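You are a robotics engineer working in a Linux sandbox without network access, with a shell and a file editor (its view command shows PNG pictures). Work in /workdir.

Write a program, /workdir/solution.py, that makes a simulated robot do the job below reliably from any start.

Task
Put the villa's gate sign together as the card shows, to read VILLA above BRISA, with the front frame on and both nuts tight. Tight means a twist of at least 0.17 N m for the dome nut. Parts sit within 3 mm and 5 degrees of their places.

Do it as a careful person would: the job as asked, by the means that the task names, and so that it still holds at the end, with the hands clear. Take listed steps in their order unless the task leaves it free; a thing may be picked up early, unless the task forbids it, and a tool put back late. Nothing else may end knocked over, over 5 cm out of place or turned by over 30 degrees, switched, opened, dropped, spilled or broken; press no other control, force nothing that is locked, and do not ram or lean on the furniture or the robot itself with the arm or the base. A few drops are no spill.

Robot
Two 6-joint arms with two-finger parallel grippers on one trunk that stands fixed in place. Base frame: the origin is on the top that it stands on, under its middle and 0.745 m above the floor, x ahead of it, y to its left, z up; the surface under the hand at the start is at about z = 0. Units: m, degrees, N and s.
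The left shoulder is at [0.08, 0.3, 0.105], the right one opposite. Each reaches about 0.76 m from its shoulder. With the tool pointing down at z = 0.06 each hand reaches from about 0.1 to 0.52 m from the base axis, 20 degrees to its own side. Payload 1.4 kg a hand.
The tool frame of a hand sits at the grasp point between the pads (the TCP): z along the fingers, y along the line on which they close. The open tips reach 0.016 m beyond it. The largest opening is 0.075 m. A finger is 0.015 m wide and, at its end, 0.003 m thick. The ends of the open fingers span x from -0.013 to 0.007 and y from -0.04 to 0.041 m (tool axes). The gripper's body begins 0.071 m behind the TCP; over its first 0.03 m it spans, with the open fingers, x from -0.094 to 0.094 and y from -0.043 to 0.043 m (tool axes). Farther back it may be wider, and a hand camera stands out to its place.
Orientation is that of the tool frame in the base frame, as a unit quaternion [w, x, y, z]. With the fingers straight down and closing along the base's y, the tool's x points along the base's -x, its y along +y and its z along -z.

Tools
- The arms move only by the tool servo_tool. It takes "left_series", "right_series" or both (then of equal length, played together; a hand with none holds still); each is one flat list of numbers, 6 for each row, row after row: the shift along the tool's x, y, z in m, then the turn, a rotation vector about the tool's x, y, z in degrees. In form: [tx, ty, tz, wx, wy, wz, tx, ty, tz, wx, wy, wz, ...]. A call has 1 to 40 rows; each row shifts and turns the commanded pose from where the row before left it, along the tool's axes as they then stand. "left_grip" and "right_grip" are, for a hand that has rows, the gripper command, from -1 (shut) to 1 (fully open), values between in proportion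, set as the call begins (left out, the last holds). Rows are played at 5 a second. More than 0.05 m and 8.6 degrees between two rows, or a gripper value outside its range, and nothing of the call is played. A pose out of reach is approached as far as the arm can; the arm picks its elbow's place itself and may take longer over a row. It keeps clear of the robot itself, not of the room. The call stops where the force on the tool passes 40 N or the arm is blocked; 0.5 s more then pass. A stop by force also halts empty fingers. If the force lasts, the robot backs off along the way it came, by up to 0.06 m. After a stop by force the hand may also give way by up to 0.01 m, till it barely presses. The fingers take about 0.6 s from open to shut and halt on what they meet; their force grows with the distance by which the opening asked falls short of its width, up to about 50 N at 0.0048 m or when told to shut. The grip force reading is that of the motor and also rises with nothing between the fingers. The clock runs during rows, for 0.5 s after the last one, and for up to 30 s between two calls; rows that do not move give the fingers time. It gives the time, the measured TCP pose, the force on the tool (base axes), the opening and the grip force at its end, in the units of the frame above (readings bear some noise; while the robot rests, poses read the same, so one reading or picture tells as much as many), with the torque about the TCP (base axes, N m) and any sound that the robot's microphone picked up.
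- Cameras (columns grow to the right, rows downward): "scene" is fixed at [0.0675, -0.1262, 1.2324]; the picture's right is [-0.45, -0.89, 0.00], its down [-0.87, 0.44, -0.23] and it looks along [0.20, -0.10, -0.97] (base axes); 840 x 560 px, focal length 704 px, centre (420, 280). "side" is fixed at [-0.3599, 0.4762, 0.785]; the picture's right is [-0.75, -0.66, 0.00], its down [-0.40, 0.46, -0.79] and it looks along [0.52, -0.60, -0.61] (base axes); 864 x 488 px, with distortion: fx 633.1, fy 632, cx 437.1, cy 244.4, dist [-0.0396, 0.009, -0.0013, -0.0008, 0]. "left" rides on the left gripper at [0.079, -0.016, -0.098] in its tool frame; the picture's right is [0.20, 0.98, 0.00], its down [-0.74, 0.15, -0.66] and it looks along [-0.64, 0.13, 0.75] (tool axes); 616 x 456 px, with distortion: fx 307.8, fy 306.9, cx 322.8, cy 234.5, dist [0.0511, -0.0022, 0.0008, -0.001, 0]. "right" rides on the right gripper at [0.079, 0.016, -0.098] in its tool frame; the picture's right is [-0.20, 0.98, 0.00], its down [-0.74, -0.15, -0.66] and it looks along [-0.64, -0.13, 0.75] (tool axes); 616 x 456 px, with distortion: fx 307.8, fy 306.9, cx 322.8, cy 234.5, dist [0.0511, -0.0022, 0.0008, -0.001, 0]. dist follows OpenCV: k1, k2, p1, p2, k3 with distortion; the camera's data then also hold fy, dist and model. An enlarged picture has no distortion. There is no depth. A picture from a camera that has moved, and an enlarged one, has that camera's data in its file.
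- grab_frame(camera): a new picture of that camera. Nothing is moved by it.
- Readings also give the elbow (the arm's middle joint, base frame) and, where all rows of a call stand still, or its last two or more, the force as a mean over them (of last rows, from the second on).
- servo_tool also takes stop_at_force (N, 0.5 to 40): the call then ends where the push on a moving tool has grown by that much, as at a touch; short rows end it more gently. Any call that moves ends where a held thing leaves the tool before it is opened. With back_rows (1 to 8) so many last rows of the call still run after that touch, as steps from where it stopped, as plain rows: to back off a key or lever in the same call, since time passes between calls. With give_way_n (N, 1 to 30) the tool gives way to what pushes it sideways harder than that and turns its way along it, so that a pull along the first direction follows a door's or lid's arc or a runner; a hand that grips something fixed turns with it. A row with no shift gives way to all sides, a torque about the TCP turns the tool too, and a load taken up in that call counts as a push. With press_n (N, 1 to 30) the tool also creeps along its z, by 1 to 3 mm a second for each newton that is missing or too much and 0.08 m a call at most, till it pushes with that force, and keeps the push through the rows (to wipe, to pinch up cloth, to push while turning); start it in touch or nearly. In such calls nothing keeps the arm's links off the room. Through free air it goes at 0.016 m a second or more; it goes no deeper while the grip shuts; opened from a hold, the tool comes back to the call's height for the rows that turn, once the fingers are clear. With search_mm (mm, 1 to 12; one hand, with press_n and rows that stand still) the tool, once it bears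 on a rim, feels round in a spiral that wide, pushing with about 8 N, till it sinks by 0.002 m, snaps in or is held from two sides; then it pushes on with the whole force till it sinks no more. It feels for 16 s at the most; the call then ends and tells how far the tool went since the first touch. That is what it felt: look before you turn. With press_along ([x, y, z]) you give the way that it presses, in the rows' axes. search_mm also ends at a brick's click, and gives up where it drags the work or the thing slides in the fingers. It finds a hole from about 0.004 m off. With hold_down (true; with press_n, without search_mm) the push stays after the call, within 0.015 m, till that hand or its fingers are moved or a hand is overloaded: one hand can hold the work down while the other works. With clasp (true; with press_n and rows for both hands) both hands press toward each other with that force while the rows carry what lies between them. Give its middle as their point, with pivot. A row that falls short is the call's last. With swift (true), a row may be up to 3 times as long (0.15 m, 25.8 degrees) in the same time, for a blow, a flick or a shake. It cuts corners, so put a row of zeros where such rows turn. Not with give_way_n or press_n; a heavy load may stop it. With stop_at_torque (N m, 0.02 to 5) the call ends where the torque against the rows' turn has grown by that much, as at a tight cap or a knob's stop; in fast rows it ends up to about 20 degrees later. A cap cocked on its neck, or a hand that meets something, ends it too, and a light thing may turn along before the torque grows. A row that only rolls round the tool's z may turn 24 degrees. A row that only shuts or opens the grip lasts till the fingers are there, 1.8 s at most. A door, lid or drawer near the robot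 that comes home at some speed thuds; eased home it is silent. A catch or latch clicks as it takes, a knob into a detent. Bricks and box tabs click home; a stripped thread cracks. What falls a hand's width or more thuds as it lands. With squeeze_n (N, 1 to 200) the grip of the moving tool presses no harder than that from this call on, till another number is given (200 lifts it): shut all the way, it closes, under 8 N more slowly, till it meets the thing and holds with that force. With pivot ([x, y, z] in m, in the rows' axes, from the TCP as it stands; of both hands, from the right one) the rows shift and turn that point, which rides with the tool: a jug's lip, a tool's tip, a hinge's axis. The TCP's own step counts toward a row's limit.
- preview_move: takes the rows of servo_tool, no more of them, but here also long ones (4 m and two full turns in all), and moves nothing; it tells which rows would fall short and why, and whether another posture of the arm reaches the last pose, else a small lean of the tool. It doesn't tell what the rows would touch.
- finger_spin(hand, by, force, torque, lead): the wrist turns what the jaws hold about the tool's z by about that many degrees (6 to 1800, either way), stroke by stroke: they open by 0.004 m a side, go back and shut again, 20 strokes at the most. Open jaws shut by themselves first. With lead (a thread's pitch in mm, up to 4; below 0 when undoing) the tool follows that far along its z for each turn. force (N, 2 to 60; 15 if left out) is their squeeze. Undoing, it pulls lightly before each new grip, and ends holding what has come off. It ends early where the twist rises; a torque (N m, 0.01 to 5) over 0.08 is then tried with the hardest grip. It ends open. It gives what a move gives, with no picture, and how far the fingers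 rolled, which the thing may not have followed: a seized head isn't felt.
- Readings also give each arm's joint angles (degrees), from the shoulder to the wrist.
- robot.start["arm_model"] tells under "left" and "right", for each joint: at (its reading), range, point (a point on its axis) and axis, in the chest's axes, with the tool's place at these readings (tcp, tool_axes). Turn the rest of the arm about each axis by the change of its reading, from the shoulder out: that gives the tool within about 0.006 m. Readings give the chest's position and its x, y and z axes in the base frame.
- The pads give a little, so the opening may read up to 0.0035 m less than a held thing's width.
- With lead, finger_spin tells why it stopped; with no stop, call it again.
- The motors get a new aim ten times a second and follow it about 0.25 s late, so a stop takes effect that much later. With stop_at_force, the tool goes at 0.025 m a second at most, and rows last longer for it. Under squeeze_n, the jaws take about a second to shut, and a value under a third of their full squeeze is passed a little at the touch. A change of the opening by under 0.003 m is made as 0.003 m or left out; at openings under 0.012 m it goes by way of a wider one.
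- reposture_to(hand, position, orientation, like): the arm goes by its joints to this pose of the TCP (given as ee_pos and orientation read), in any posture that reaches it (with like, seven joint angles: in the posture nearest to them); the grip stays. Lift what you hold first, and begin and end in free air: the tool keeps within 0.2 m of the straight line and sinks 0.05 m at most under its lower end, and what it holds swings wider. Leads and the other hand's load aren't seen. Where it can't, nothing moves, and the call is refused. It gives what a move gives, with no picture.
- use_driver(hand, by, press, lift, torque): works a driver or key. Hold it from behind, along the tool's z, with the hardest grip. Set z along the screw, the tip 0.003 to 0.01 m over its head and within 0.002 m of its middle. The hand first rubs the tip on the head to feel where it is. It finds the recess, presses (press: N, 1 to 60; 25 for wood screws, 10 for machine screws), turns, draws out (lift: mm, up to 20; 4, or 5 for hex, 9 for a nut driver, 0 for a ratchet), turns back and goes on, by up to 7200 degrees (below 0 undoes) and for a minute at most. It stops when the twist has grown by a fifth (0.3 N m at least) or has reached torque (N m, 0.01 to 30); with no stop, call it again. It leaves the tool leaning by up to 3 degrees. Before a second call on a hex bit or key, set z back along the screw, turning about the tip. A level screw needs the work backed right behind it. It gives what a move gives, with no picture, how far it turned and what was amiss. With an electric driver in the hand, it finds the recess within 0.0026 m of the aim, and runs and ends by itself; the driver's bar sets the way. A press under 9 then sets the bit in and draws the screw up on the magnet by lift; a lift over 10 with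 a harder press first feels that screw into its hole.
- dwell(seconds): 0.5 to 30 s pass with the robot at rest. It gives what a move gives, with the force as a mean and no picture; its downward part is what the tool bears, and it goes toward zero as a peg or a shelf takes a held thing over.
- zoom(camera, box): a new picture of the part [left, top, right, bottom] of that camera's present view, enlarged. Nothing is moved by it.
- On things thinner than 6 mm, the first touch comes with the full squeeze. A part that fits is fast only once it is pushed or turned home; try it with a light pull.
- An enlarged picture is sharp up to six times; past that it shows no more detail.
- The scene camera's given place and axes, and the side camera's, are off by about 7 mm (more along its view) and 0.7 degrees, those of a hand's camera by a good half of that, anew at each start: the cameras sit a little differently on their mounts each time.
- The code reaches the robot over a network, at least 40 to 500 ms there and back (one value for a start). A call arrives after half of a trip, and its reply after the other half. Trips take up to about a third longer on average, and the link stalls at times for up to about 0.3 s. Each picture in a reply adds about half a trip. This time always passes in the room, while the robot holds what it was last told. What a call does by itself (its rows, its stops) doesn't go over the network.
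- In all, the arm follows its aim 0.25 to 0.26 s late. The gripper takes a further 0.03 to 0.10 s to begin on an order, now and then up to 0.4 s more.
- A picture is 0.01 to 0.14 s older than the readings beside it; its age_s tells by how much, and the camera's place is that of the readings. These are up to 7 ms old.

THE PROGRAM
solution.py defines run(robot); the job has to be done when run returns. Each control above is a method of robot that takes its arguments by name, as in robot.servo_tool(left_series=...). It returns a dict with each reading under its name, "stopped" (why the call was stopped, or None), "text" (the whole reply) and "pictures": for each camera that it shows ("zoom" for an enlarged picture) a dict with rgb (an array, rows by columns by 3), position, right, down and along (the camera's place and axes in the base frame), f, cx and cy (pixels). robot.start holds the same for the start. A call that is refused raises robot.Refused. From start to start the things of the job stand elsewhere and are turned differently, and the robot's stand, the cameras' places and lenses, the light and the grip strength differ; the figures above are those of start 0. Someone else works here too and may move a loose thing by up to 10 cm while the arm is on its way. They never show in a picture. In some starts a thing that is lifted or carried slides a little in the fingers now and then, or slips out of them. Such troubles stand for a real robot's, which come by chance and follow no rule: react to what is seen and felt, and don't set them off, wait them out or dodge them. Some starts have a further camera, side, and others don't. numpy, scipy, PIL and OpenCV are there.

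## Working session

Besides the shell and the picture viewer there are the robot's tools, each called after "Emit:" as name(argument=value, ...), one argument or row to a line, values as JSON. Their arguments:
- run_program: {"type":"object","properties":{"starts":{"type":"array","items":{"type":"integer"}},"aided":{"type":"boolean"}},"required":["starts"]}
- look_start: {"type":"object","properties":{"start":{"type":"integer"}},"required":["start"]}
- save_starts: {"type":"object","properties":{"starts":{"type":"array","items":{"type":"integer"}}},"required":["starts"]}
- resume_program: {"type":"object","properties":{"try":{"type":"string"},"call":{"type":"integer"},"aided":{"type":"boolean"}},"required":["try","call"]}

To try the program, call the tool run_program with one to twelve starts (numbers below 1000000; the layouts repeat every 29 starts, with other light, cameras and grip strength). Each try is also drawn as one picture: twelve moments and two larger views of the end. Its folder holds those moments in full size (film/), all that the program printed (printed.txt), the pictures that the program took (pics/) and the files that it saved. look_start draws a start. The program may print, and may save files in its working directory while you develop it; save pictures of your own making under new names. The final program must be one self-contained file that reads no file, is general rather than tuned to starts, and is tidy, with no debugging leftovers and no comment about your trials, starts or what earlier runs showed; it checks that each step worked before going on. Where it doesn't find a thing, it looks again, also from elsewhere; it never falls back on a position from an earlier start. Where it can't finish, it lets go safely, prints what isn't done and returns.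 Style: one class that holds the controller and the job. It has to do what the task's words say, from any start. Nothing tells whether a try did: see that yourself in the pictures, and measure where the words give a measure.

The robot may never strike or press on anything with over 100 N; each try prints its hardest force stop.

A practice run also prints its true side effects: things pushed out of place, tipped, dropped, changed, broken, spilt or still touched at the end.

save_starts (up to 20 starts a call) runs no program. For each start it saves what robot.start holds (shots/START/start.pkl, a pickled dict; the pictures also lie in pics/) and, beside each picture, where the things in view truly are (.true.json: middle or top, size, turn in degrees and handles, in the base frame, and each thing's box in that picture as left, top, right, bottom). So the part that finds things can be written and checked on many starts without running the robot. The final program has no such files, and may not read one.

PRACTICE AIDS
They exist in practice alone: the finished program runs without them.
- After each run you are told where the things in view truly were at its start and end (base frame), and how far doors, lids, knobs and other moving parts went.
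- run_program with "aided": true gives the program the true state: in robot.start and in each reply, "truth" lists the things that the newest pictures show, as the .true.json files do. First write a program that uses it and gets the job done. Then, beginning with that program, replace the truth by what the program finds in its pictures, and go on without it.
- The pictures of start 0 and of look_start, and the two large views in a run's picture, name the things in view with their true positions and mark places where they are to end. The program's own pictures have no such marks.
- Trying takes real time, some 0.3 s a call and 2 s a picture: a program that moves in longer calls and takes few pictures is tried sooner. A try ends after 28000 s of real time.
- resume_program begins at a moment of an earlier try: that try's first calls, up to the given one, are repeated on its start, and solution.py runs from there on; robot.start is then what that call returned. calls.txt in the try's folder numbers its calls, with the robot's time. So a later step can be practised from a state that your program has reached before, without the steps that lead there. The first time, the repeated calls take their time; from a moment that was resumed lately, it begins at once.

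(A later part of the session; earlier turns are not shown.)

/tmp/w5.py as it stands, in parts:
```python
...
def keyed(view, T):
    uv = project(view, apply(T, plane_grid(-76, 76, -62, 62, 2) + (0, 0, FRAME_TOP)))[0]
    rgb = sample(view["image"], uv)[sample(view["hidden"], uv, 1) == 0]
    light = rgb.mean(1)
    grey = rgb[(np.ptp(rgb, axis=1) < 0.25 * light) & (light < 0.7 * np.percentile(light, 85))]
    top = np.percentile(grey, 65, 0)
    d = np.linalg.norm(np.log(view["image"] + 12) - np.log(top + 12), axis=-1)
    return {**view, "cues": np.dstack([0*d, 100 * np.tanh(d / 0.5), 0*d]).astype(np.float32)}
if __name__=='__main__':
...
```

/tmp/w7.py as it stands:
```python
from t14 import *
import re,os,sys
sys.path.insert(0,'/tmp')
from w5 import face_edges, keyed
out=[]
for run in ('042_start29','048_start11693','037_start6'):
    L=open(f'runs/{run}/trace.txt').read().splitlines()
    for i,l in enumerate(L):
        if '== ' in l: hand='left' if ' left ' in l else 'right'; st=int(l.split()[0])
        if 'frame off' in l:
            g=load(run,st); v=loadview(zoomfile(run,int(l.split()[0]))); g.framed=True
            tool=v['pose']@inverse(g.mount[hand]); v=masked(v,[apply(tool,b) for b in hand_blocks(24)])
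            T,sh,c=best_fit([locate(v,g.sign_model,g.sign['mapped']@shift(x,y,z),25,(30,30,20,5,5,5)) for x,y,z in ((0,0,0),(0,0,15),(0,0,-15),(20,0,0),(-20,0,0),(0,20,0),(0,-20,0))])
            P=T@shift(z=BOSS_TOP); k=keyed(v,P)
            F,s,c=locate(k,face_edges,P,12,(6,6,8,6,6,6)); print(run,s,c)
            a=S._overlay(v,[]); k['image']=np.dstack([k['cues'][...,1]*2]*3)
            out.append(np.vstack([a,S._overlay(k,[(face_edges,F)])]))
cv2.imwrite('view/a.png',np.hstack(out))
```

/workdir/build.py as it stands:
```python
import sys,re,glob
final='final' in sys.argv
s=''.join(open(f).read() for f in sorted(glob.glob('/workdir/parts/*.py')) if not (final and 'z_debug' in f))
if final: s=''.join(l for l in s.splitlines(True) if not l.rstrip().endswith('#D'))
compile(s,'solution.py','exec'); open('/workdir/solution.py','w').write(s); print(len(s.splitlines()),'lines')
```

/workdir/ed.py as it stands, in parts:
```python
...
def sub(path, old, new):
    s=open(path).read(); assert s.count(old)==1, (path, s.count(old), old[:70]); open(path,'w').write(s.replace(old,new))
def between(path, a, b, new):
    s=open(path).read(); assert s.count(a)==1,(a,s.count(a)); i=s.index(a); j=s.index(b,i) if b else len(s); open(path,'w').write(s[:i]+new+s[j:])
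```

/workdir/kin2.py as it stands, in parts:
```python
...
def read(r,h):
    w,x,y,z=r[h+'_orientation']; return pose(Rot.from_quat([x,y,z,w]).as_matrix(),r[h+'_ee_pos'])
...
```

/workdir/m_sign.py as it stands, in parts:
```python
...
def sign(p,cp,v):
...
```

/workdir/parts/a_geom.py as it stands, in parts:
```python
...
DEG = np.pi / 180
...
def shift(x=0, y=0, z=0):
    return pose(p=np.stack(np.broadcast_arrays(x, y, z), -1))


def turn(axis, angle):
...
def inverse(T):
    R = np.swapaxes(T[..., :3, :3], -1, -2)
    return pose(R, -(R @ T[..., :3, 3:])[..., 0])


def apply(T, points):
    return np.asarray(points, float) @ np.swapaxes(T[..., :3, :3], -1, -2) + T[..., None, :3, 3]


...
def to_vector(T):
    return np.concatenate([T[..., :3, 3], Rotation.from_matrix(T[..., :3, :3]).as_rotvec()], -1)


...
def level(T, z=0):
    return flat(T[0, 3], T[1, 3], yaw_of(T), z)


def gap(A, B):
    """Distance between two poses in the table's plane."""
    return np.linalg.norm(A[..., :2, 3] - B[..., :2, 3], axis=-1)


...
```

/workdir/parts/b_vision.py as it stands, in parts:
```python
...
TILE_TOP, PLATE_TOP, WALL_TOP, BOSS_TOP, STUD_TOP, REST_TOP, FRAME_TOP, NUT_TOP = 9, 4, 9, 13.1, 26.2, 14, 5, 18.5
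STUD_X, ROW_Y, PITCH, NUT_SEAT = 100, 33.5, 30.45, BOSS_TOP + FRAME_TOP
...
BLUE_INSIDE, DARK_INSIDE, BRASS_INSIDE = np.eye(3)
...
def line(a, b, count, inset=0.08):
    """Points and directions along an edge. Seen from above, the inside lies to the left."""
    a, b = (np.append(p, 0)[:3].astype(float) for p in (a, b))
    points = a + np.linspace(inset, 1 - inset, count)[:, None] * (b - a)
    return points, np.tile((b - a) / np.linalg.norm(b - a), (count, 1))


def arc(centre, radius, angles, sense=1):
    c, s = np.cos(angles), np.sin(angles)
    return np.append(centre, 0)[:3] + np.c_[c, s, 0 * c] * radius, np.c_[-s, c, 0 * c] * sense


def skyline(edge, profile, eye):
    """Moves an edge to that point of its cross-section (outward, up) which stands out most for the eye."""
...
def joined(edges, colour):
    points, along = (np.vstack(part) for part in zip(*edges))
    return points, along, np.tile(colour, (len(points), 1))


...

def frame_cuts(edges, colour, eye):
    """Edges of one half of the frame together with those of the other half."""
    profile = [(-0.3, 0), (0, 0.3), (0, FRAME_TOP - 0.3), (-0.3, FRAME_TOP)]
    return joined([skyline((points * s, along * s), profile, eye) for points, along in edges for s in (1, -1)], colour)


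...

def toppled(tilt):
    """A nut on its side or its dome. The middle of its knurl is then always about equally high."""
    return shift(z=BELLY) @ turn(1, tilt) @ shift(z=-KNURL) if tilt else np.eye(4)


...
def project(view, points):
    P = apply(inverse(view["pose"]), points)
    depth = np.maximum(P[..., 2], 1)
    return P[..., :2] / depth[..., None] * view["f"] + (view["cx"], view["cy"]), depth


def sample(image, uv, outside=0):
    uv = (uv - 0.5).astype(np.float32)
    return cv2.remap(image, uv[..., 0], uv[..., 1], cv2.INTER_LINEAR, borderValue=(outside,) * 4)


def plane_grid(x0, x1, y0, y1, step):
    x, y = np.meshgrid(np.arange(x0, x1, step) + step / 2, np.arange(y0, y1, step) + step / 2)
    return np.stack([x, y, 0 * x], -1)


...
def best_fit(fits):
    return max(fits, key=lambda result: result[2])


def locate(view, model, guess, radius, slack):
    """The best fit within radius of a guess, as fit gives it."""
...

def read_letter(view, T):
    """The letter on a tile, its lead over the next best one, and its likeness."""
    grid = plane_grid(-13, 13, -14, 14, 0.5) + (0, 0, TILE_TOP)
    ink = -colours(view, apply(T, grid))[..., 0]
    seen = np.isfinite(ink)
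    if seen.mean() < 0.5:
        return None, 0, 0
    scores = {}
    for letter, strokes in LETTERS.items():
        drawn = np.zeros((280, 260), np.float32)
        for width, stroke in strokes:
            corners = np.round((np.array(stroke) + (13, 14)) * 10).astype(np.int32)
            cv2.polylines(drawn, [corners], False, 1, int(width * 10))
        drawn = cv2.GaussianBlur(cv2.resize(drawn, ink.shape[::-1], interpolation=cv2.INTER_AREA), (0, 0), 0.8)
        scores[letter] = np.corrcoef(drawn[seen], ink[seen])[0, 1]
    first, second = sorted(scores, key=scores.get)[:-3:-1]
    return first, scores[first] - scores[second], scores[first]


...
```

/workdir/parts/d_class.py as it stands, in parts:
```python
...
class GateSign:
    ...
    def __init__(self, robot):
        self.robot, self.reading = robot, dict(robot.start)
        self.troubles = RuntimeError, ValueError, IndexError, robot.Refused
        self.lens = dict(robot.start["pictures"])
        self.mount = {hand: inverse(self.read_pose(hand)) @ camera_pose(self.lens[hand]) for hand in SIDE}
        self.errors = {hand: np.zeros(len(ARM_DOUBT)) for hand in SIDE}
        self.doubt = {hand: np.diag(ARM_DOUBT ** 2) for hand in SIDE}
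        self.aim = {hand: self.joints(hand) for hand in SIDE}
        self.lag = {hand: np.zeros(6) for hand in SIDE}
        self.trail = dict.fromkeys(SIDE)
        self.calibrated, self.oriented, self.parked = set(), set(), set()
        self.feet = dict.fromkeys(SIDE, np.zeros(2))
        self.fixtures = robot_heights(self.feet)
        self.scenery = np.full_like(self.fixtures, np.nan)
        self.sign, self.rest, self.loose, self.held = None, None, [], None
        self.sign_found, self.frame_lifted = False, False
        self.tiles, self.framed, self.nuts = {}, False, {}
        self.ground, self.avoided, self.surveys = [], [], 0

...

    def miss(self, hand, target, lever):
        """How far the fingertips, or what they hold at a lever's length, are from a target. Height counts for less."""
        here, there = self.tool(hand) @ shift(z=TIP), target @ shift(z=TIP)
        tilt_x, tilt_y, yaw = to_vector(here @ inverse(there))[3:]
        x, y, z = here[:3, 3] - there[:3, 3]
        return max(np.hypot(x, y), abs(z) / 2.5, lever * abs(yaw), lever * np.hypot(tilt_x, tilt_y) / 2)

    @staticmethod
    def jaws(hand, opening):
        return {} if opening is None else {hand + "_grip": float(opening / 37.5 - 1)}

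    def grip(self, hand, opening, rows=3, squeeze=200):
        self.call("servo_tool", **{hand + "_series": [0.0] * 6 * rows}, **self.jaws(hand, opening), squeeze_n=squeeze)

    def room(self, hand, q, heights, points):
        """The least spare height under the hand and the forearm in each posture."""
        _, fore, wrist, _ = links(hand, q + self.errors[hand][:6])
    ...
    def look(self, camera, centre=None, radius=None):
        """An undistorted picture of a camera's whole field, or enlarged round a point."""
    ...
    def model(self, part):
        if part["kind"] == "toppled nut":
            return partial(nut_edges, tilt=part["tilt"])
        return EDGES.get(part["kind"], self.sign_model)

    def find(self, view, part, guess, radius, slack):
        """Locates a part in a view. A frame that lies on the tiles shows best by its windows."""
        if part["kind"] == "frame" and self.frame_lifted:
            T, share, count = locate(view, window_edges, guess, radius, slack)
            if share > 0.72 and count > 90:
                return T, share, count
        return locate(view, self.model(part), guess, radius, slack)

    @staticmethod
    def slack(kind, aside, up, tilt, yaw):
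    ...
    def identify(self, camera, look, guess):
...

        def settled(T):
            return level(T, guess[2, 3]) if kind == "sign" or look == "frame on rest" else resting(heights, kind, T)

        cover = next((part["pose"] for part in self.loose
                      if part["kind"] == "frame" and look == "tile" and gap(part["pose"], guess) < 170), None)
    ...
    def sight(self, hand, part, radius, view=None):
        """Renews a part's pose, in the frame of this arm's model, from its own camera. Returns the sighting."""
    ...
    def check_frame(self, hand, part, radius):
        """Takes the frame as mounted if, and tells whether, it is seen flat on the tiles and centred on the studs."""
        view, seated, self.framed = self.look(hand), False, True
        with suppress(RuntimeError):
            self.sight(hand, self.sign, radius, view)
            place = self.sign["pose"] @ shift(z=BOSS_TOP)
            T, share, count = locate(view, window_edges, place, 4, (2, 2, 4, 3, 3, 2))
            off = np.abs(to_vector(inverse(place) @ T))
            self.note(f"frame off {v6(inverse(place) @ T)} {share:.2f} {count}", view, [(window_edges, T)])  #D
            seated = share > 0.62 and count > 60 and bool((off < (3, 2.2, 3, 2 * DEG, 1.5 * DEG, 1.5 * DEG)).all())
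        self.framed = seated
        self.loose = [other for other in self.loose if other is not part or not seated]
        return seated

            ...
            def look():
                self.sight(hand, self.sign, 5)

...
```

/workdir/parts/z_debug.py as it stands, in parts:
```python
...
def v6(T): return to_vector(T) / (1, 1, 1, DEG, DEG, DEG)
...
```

View /workdir/view/a.png

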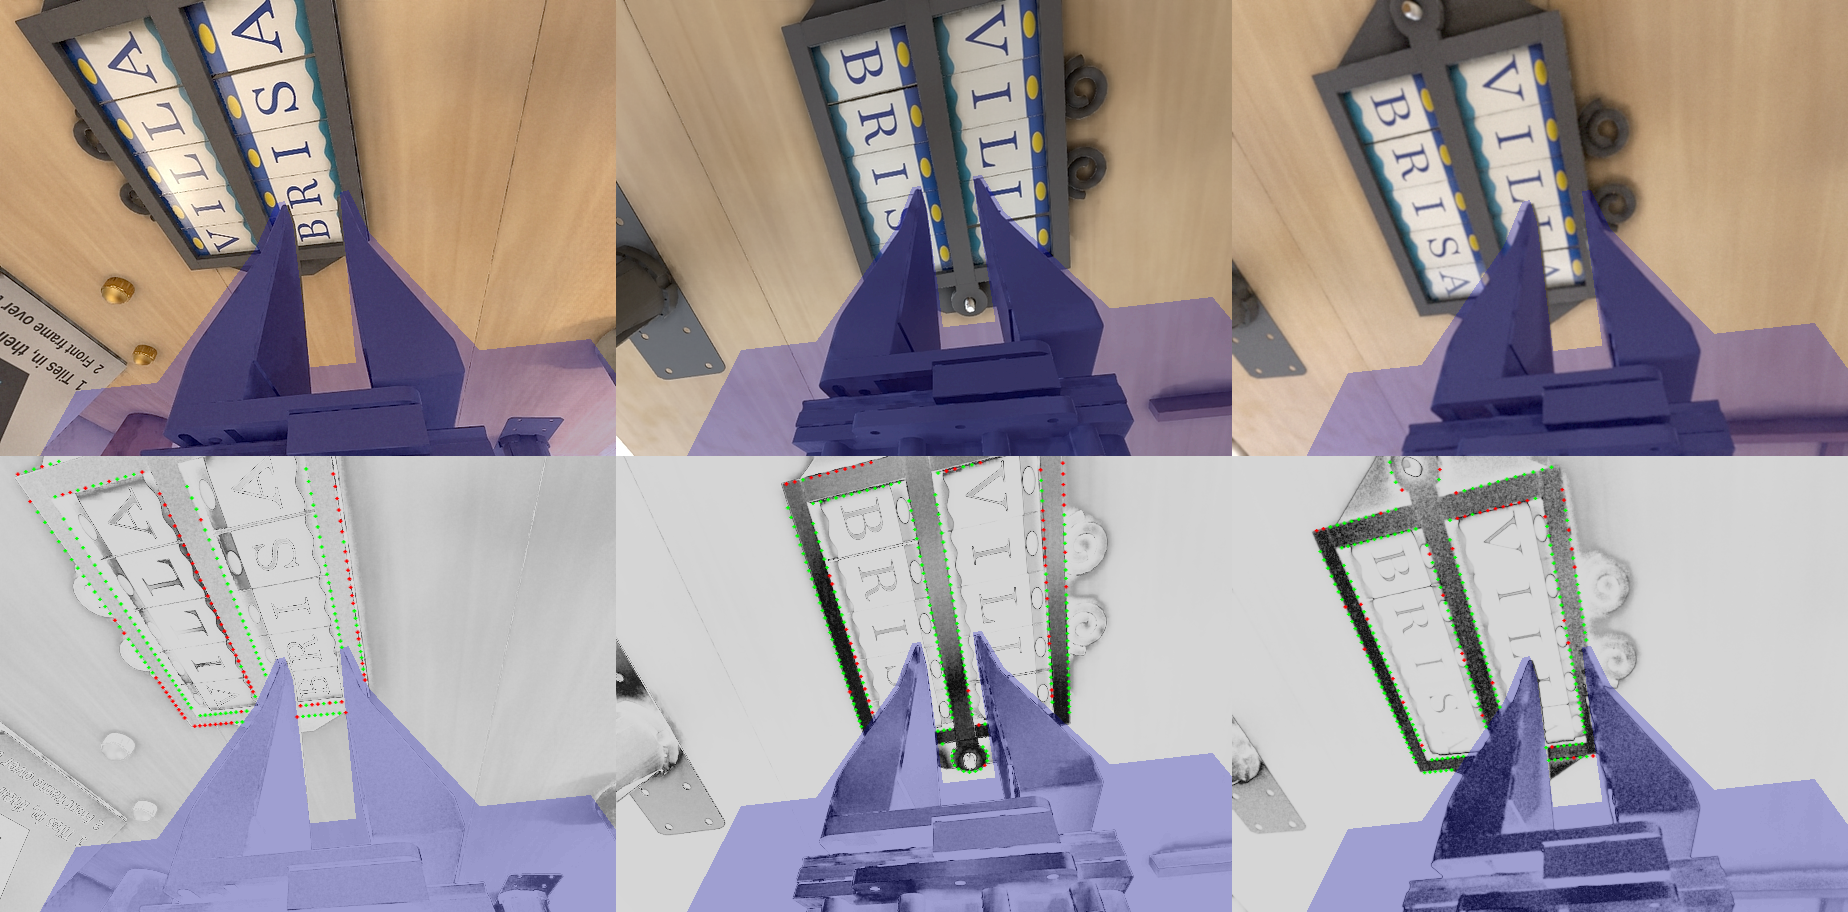

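```bash
cd /workdir; python3 - <<'EOF'
s=open('/tmp/w5.py').read()
a=s.index('    rgb = sample(view["image"]'); b=s.index('    return {**view')
s=s[:a]+'''    image = np.log(view["image"] + 12)
    tones = sample(image, uv)[sample(view["hidden"], uv, 1) == 0]
    balanced = tones - np.percentile(tones, 75, 0)
    grey = tones[(np.ptp(balanced, axis=1) < 0.22) & (balanced.mean(1) < -0.45)]
    d = np.linalg.norm(image - np.percentile(grey, 55, 0), axis=-1)
'''+s[b:]
open('/tmp/w5.py','w').write(s)
EOF
export PYTHONPATH=.:$PYTHONPATH; (timeout 560 python3 /tmp/w6.py 2>&1 | cut -c1-200 > /tmp/o6.txt &) ; python3 /tmp/w5.py; python3 /tmp/w7.py; sleep 100; cat /tmp/o6.txt
```

```text
212 [ 0.05  0.21 -0.58 -0.    0.63 -0.33] 0.88 275 [np.float64(0.87), np.float64(0.88), np.float64(0.88)]
250 [ 3.63  0.69 12.04 -0.12  0.75  0.22] 0.78 244 [np.float64(0.78), np.float64(0.78), np.float64(0.77)]
342 [-0.19  3.57  5.44 -1.71 -3.1   1.59] 0.78 244 [np.float64(0.78), np.float64(0.78), np.float64(0.78)]
402 [-1.28 -5.12 13.99 11.71  1.92 -0.08] 0.93 290 [np.float64(0.92), np.float64(0.93), np.float64(0.93)]
228 [ 0.06  0.47  0.3   0.07  0.61 -0.13] 0.91 192 [np.float64(0.91), np.float64(0.89), np.float64(0.91)]
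247 [ 4.81  0.43 12.92  0.13  0.67  0.09] 0.70 140 [np.float64(0.7), np.float64(0.7), np.float64(0.7)]
338 [ 0.81  3.31  6.67 -1.64 -2.97  1.62] 0.76 162 [np.float64(0.76), np.float64(0.75), np.float64(0.76)]
399 [-1.45 -4.73 12.48 11.93 -0.24 -0.22] 0.86 187 [np.float64(0.86), np.float64(0.84), np.float64(0.83)]
316 [ 3.47  0.32 13.15 -0.34  0.06  0.17] 0.66 120 [np.float64(0.54), np.float64(0.66), np.float64(0.66)]
408 [-1.43 -4.68 12.22 11.75 -0.1  -0.37] 0.77 152 [np.float64(0.54), np.float64(0.77), np.float64(0.5)]
329 [-4.    9.54  6.79 -1.76 -3.38  0.43] 0.62 108 [np.float64(0.62), np.float64(0.37), np.float64(0.51)]
390 [-0.25  3.4   6.56 -2.09 -3.88  1.63] 0.80 154 [np.float64(0.78), np.float64(0.77), np.float64(0.8)]
042_start29 0.9045454545454545 199
048_start11693 0.8502202643171806 193
037_start6 0.8319672131147541 203
042_start24 sign 0.87 [ 0.2 -0.3  0.1  0.2  0.3 -0.2] 0.93 193 | sign 0.91 [-3.4  1.7 -2.2 -1.4 -1.2  0.1] 0.44 104
042_start25 sign 0.87 [ 0.1  0.4  0.3 -0.2 -0.2 -0. ] 0.89 211 | sign 0.93 [ 0.3  1.9 -2.2 -2.   0.1  0.2] 0.44 89
042_start26 sign 0.84 [ 0.8  0.3 -0.3  0.2  0.1 -0.1] 0.92 195 | sign 0.95 [-4.1  3.7 -3.8  4.8 -0.2  0.5] 0.41 78
042_start29 sign 0.83 [ 0.4  0.5 -0.  -0.1 -0.1  0.1] 0.90 197 | sign 0.96 [ 2.2  3.4 -5.1 -0.4  0.6  0.1] 0.44 70
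042_start30 sign 0.85 [-0.4 -0.  -0.2 -0.1 -0.3 -0.2] 0.92 186 | sign 0.92 [ 3.9 -3.9 -7.  -1.5  1.8  0.4] 0.38 95
042_start38 sign 0.88 [ 1.2 -0.2  0.3 -0.2 -0.1  0. ] 0.94 204 | sign 0.95 [ 4.2 -1.6  6.2  9.4  1.2  0.1] 0.39 71
042_start42 sign 0.76 [-0.6  0.3 -0.3  0.2  0.  -0.2] 0.95 195 | sign 0.94 [-0.7 -1.5  6.8  9.5 -0.1  0.1] 0.33 49
042_start48 sign 0.87 [ 0.6 -0.3  0.   0.2  0.3 -0.1] 0.93 201 | sign 0.92 [ 5.1 -4.  -2.3  6.3  5.2  3.9] 0.38 68
046_start1031 sign 0.86 [ 0.6  0.3  0.2  0.3  0.1 -0. ] 0.94 204 | sign 0.90 [-11.4   3.1  -7.4   0.7  -0.    0.2] 0.37 95
046_start2032 sign 0.88 [ 0.4 -0.1 -0.1  0.1  0.  -0.2] 0.91 184 | sign 0.93 [-2.3  1.2 -3.8  0.3 -0.  -0.1] 0.40 108
046_start3036 sign 0.84 [ 0.7 -0.2  0.   0.2  0.2 -0.1] 0.93 194 | sign 0.85 [-4.1 -2.8 10.8 -7.9 -0.5 -0. ] 0.39 87
046_start4040 sign 0.83 [ 0.6 -0.2 -0.1 -0.  -0.1  0.1] 0.92 185 | sign 0.87 [3.6 0.9 2.3 0.6 0.6 0.2] 0.36 62
046_start5055 sign 0.87 [ 0.5 -0.1  0.1 -0.1  0.  -0. ] 0.93 218 | sign 0.95 [ 2.1 -1.3  7.1  9.6  1.5  0.1] 0.38 70
046_start6072 sign 0.84 [-0.2 -0.2  0.   0.  -0.2 -0.1] 0.95 203 | sign 0.52 [ 4.8 -3.4 10.2 -7.2 -0.3  0.5] 0.32 47
046_start7074 sign 0.85 [ 0.7 -0.7  0.3  0.1 -0.1  0. ] 0.95 216 | sign 0.88 [-6.   1.9 -3.4 -0.7 -0.2 -0.1] 0.41 111
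046_start8075 sign 0.85 [-0.3  0.8  0.1 -0.3 -0.4 -0.1] 0.90 190 | sign 0.91 [ 6.8 -1.4  7.1  8.  -1.4 -0.3] 0.41 62
048_start11603 sign 0.81 [ 0.6  0.1 -0.1  0.2  0.1  0. ] 0.94 200 | sign 0.89 [ 3.4  3.5 -3.6 -0.   2.   0. ] 0.45 69
048_start11633 sign 0.83 [-0.5 -0.2 -0.1  0.  -0.2 -0.1] 0.93 191 | sign 0.94 [-6.4  7.1 -5.9 -2.4 -3.   1.7] 0.38 63
048_start11663 sign 0.80 [-0.4  0.   0.   0.2 -0.4 -0. ] 0.94 197 | sign 0.80 [-0.4  2.3 -4.5  0.5  0.6 -0.5] 0.37 106
048_start11693 sign 0.81 [ 0.1  0.4 -0.5 -0.2 -0.   0.1] 0.87 198 | sign 0.84 [ 1.9  0.7 -2.6  0.   1.1  0.1] 0.40 114
048_start11723 sign 0.87 [ 0.6  0.   0.2 -0.1 -0.1 -0.3] 0.90 195 | sign 0.91 [10.2  4.2  6.4 -2.7 -0.2  0.3] 0.34 91
048_start11795 sign 0.86 [-0.8  0.1 -0.3 -0.  -0.3 -0.4] 0.94 203 | sign 0.92 [-1.4  0.8  0.8 -1.1 -0.8 -0.1] 0.35 50
048_start11831 sign 0.83 [-0.9  0.4 -0.1 -0.1 -0.3  0.1] 0.92 183 | sign 0.91 [-2.5  1.8 -2.  -1.5 -0.8  0.1] 0.36 96
037_start13 sign 0.87 [-0.1  1.  -0.1  0.  -0.  -0.1] 0.91 180 | sign 0.96 [ 1.6  1.   0.5 -0.3  0.2 -0.1] 0.39 55
037_start14 sign 0.87 [ 0.1  0.4  0.1 -0.  -0.2 -0.4] 0.92 189 | sign 0.80 [-3.3  1.8 -3.6 -0.5 -0.7  0.1] 0.42 118
037_start20 sign 0.83 [ 0.4 -0.4 -0.2  0.6  0.4  0. ] 0.94 205 | sign 0.89 [-1.8  2.2 -3.5 -0.9 -2.   0.3] 0.38 91
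037_start23 sign 0.87 [ 0.2 -0.4  0.1  0.4  0.3  0.2] 0.93 201 | sign 0.90 [ 3.4  2.8 -2.  -4.4  0.3 -0. ] 0.39 76
037_start6 sign 0.75 [-0.9 -0.2 -0.2  0.6  0.4 -0. ] 0.87 214 | sign 0.85 [ 5.   3.5  1.4 -7.9  0.5 -0.1] 0.36 97
037_start7 sign 0.90 [ 0.2 -0.2  0.2 -0.3 -0.3 -0. ] 0.95 211 | sign 0.90 [ 8.2 -2.   6.3  9.4 -0.2  0.1] 0.34 86
039_start17 sign 0.85 [-1.  -0.1 -0.3  0.3 -0.1  0. ] 0.91 194 | sign 0.93 [-1.9  1.1  2.1 -0.5 -0.4  0.1] 0.39 59
039_start21 sign 0.80 [-0.5  0.4 -0.9  0.3  0.  -0.3] 0.85 187 | sign 0.94 [ 2.2  3.1  1.6 -5.3  5.1 -3.4] 0.33 49
039_start22 sign 0.86 [ 0.5  0.2  0.3  0.1 -0.4 -0.2] 0.94 197 | sign 0.86 [ 3.3  1.8 -4.1 -0.5  0.3  0.4] 0.44 122
039_start23 sign 0.83 [-0.6  0.5 -0.2  0.  -0.4 -0.2] 0.96 197 | sign 0.96 [-2.2  0.1  0.5 -0.3 -1.   0.3] 0.37 55
039_start28 sign 0.85 [-0.4 -0.3 -0.2  0.2 -0.  -0.1] 0.94 190 | sign 0.88 [-10.6   4.   -8.9  -0.7  -0.5   0.2] 0.38 102
```

```bash
cd /workdir; cp -r parts keep/parts_v9pre; cat > /tmp/e.py <<'EOF'
from ed import *
between(B,'def frame_cuts(','def toppled(tilt)','''def frame_outline():
    sides = (((85, 70.7), (-85, 70.7), 34), ((85, 14), (85, 70.7), 12), ((85, -70.7), (85, -14), 12),
             ((-74, 60), (74, 60), 30), ((74, 60), (74, 6.9), 12), ((74, 6.9), (-74, 6.9), 30),
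             ((-74, 6.9), (-74, 60), 12))
    half = [line(*side, 0.06) for side in sides] + [arc((STUD_X, 0), 12.95, np.linspace(-2.2, 2.2, 14))]
    return [(points * s, along * s) for points, along in half for s in (1, -1)]


def frame_edges(eye):
    profile = [(-0.3, 0), (0, 0.3), (0, FRAME_TOP - 0.3), (-0.3, FRAME_TOP)]
    return joined([skyline(edge, profile, eye) for edge in frame_outline()], DARK_INSIDE)


def frame_face_edges(eye):
    return joined([(points + (0, 0, FRAME_TOP - 0.15), along) for points, along in frame_outline()], DARK_INSIDE)


''')
sub(B,'''def read_letter(view, T):''','''def locate_on_tiles(view, guess, radius, slack):
    """The fit, as locate gives it, of a frame that lies on the tiles or on the studs; no points agree if none does.

    There only its top face stands out, by its own grey. That is taken from the picture, against the tiles' white.
    """
    image = np.log(view["image"] + 12)
    uv = project(view, apply(guess, plane_grid(-76, 76, -62, 62, 2) + (0, 0, FRAME_TOP)))[0]
    tones = sample(image, uv)[sample(view["hidden"], uv, 1) == 0]
    balanced = tones - np.percentile(tones, 75, 0) if len(tones) else tones
    grey = tones[(np.ptp(balanced, axis=1) < 0.22) & (balanced.mean(1) < -0.45)]
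    if len(grey) < 50:
        return guess, 0, 0
    unlike = 100 * np.tanh(2 * np.linalg.norm(image - np.percentile(grey, 55, 0), axis=-1))
    view = {**view, "cues": np.float32(unlike[..., None] * DARK_INSIDE)}
    starts = [guess] + [guess @ shift(z=STUD_TOP - BOSS_TOP) @ turn(0, roll * DEG) for roll in (10, -10) if radius > 8]
    T, share, count = best_fit(locate(view, frame_face_edges, start, radius, slack) for start in starts)
    return (T, share, count) if share > 0.55 else (guess, 0, 0)


def read_letter(view, T):''')
between(D,'    def find(self, view','    @staticmethod\n    def slack','''    def find(self, view, part, guess, radius, slack):
        """Locates a part in a view. A frame's plain outline cannot be told from that of the sign right under it."""
        if part["kind"] == "frame" and self.frame_lifted and gap(guess, self.sign["pose"]) < 100:
            T, share, count = locate_on_tiles(view, guess, radius, slack)
            if count or gap(guess, self.sign["pose"]) < 12:
                return T, share, count
        return locate(view, self.model(part), guess, radius, slack)

''')
sub(D,'''        def settled(T):
            return level(T, guess[2, 3]) if''','''        def settled(T):
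            if look == "frame on sign":
                return T
            return level(T, guess[2, 3]) if''')
sub(D,'''        view, seated, self.framed = self.look(hand), False, True
        with suppress(RuntimeError):
            self.sight(hand, self.sign, radius, view)
            place = self.sign["pose"] @ shift(z=BOSS_TOP)
            T, share, count = locate(view, window_edges, place, 4, (2, 2, 4, 3, 3, 2))
            off = np.abs(to_vector(inverse(place) @ T))
            self.note(f"frame off {v6(inverse(place) @ T)} {share:.2f} {count}", view, [(window_edges, T)])  #D
            seated = share > 0.62 and count > 60 and bool((off < (3, 2.2, 3, 2 * DEG, 1.5 * DEG, 1.5 * DEG)).all())
''','''        view, seated, self.framed = self.look(hand), False, True
        with suppress(RuntimeError):
            self.sight(hand, self.sign, radius, view)
            place = self.sign["pose"] @ shift(z=BOSS_TOP)
            T, share, count = locate_on_tiles(view, place, 12, (6, 6, 8, 6, 6, 6))
            off = np.abs(to_vector(inverse(place) @ T))
            self.note(f"frame off {v6(inverse(place) @ T)} {share:.2f} {count}", view, [(frame_face_edges, T)])  #D
            seated = bool(count > 80 and (off < (2.8, 2.2, 2.8, 2 * DEG, 1.5 * DEG, 1.3 * DEG)).all())
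''')
sub(D,'RuntimeError, ValueError, IndexError, robot.Refused','RuntimeError, ValueError, LookupError, cv2.error, robot.Refused')
EOF
export PYTHONPATH=.:$PYTHONPATH; python3 /tmp/e.py; grep -n "window_edges\|frame_cuts" parts/*.py; cat exp/x19*; cat ex.sh; cat ed.py
```

```text
def run(robot):
    g = GateSign(robot); del g.survey
    g.frame_lifted = True; g.parked = set()
    drops = [(0, 0, 0), (4, 0, 0), (0, 3, 1.8), (-2, -5, 0), (9, 6, 3)]
    fit_frame, check = g.fit_frame, g.check_frame
    def check_frame(hand, part, radius):
        ok = check(hand, part, radius); print('check', radius, ok)
        if ok and drops:
            g.framed = False; g.loose.append(part); return False
        return ok
    def drop(hand, _, place):
        if not drops: return fit_frame(hand, _, place)
        x, y, a = drops.pop(0)
        print('drop', x, y, a)
        g.carry(hand, place)
        g.hold_over(hand, flat(x, y, a * DEG) @ place, 17, 1, STUD_X)
        part = g.held; g.release(hand, 10)
        print(' direct check', check(hand, part, 6)); g.framed = False
        raise RuntimeError('dropped')
    g.fit_frame, g.check_frame = drop, check_frame
    surveyed, n = False, 0
    while g.undone() and n < 30:
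        n += 1
        try:
            (g.advance if surveyed else g.survey)(); surveyed = True
        except RuntimeError as e:
            print('Setback', e); g.note(f'SETBACK {e}'); surveyed = False; g.let_go()
    print('undone', g.undone())
#!/bin/sh
cd /workdir && python3 build.py && cat exp/$1.py >> solution.py
A,B,C,D=['/workdir/parts/'+f for f in ('a_geom.py','b_vision.py','c_grasp.py','d_class.py')]
def sub(path, old, new):
    s=open(path).read(); assert s.count(old)==1, (path, s.count(old), old[:70]); open(path,'w').write(s.replace(old,new))
def between(path, a, b, new):
    s=open(path).read(); assert s.count(a)==1,(a,s.count(a)); i=s.index(a); j=s.index(b,i) if b else len(s); open(path,'w').write(s[:i]+new+s[j:])
```

```bash
cd /workdir; cat > /tmp/e.py <<'EOF'
from ed import *
sub(D,'''            if look == "frame on sign":
                return T
            return level''','''            return level''')
EOF
export PYTHONPATH=.:$PYTHONPATH; python3 /tmp/e.py; ./ex.sh x19; echo "/workdir/runs/048_start11795 324" > resume.txt; python3 -c "import ast;ast.parse(open('solution.py').read())"
```

```text
1907 lines
```

Emit:
resume_program(
  try="048_start11795",
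  call=354,
)

```text
start 11795: the program ran to its end; ended at 1621 s after 437 calls; force stops 0; side effects: none; picture: runs/051_start11795/film.png
truly, at the start (base frame, m): letter tile middle [0.321, -0.043, 0.005], turned 17.0 degrees; letter tile middle [0.26, 0.497, 0.005], turned -89.0 degrees; letter tile middle [0.23, -0.202, 0.005], turned -32.0 degrees; letter tile middle [0.126, 0.223, 0.005], turned -173.0 degrees; letter tile middle [0.51, 0.032, 0.005], turned 176.0 degrees; letter tile middle [0.445, 0.4, 0.005], turned 97.0 degrees; letter tile middle [0.175, 0.016, 0.005], turned 51.0 degrees; letter tile middle [0.41, -0.149, 0.005], turned -2.0 degrees; letter tile middle [0.388, 0.49, 0.005], turned -32.0 degrees; letter tile middle [0.105, 0.489, 0.005], turned 6.0 degrees; front frame middle [0.54, -0.148, 0.017], turned -81.0 degrees; dome nut middle [0.47, 0.254, 0.009], turned 89.0 degrees; dome nut middle [0.326, 0.331, 0.009], turned -124.0 degrees; clay flower pot middle [0.405, -0.37, 0.038], turned -90.0 degrees; sign back middle [0.334, 0.15, 0.013], turned -90.0 degrees; sign card middle [0.609, 0.31, 0.133], turned -93.0 degrees
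truly, at the end (base frame, m): letter tile middle [0.354, 0.211, 0.008], turned -91.0 degrees; letter tile middle [0.353, 0.181, 0.008], turned -91.0 degrees; letter tile middle [0.352, 0.151, 0.008], turned -91.0 degrees; letter tile middle [0.352, 0.121, 0.008], turned -91.0 degrees; letter tile middle [0.352, 0.09, 0.008], turned -91.0 degrees; letter tile middle [0.286, 0.211, 0.008], turned -91.0 degrees; letter tile middle [0.286, 0.18, 0.008], turned -91.0 degrees; letter tile middle [0.286, 0.15, 0.008], turned -91.0 degrees; letter tile middle [0.285, 0.12, 0.008], turned -91.0 degrees; letter tile middle [0.285, 0.09, 0.008], turned -91.0 degrees; front frame middle [0.319, 0.15, 0.015], turned 89.0 degrees; dome nut middle [0.318, 0.05, 0.027], turned -122.0 degrees; dome nut middle [0.32, 0.25, 0.027], turned -160.0 degrees; sign back middle [0.334, 0.15, 0.013], turned -91.0 degrees; frame rest middle [0.54, -0.148, 0.007], turned -81.0 degrees; sign card middle [0.609, 0.31, 0.133], turned -93.0 degrees
check 25 True
drop 0 0 0
 direct check True
Setback dropped
check 25 True
drop 4 0 0
 direct check False
Setback dropped
check 25 False
drop 0 3 1.8
 direct check False
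Setback dropped
check 25 False
drop -2 -5 0
 direct check False
Setback dropped
check 25 False
drop 9 6 3
 direct check False
Setback dropped
check 6 True
undone []
```

```bash
cd /workdir; rm -f resume.txt; python3 build.py; cp solution.py keep/v9.py; mkdir -p keep/parts_v9; cp parts/*.py keep/parts_v9/
```

```text
1907 lines
```

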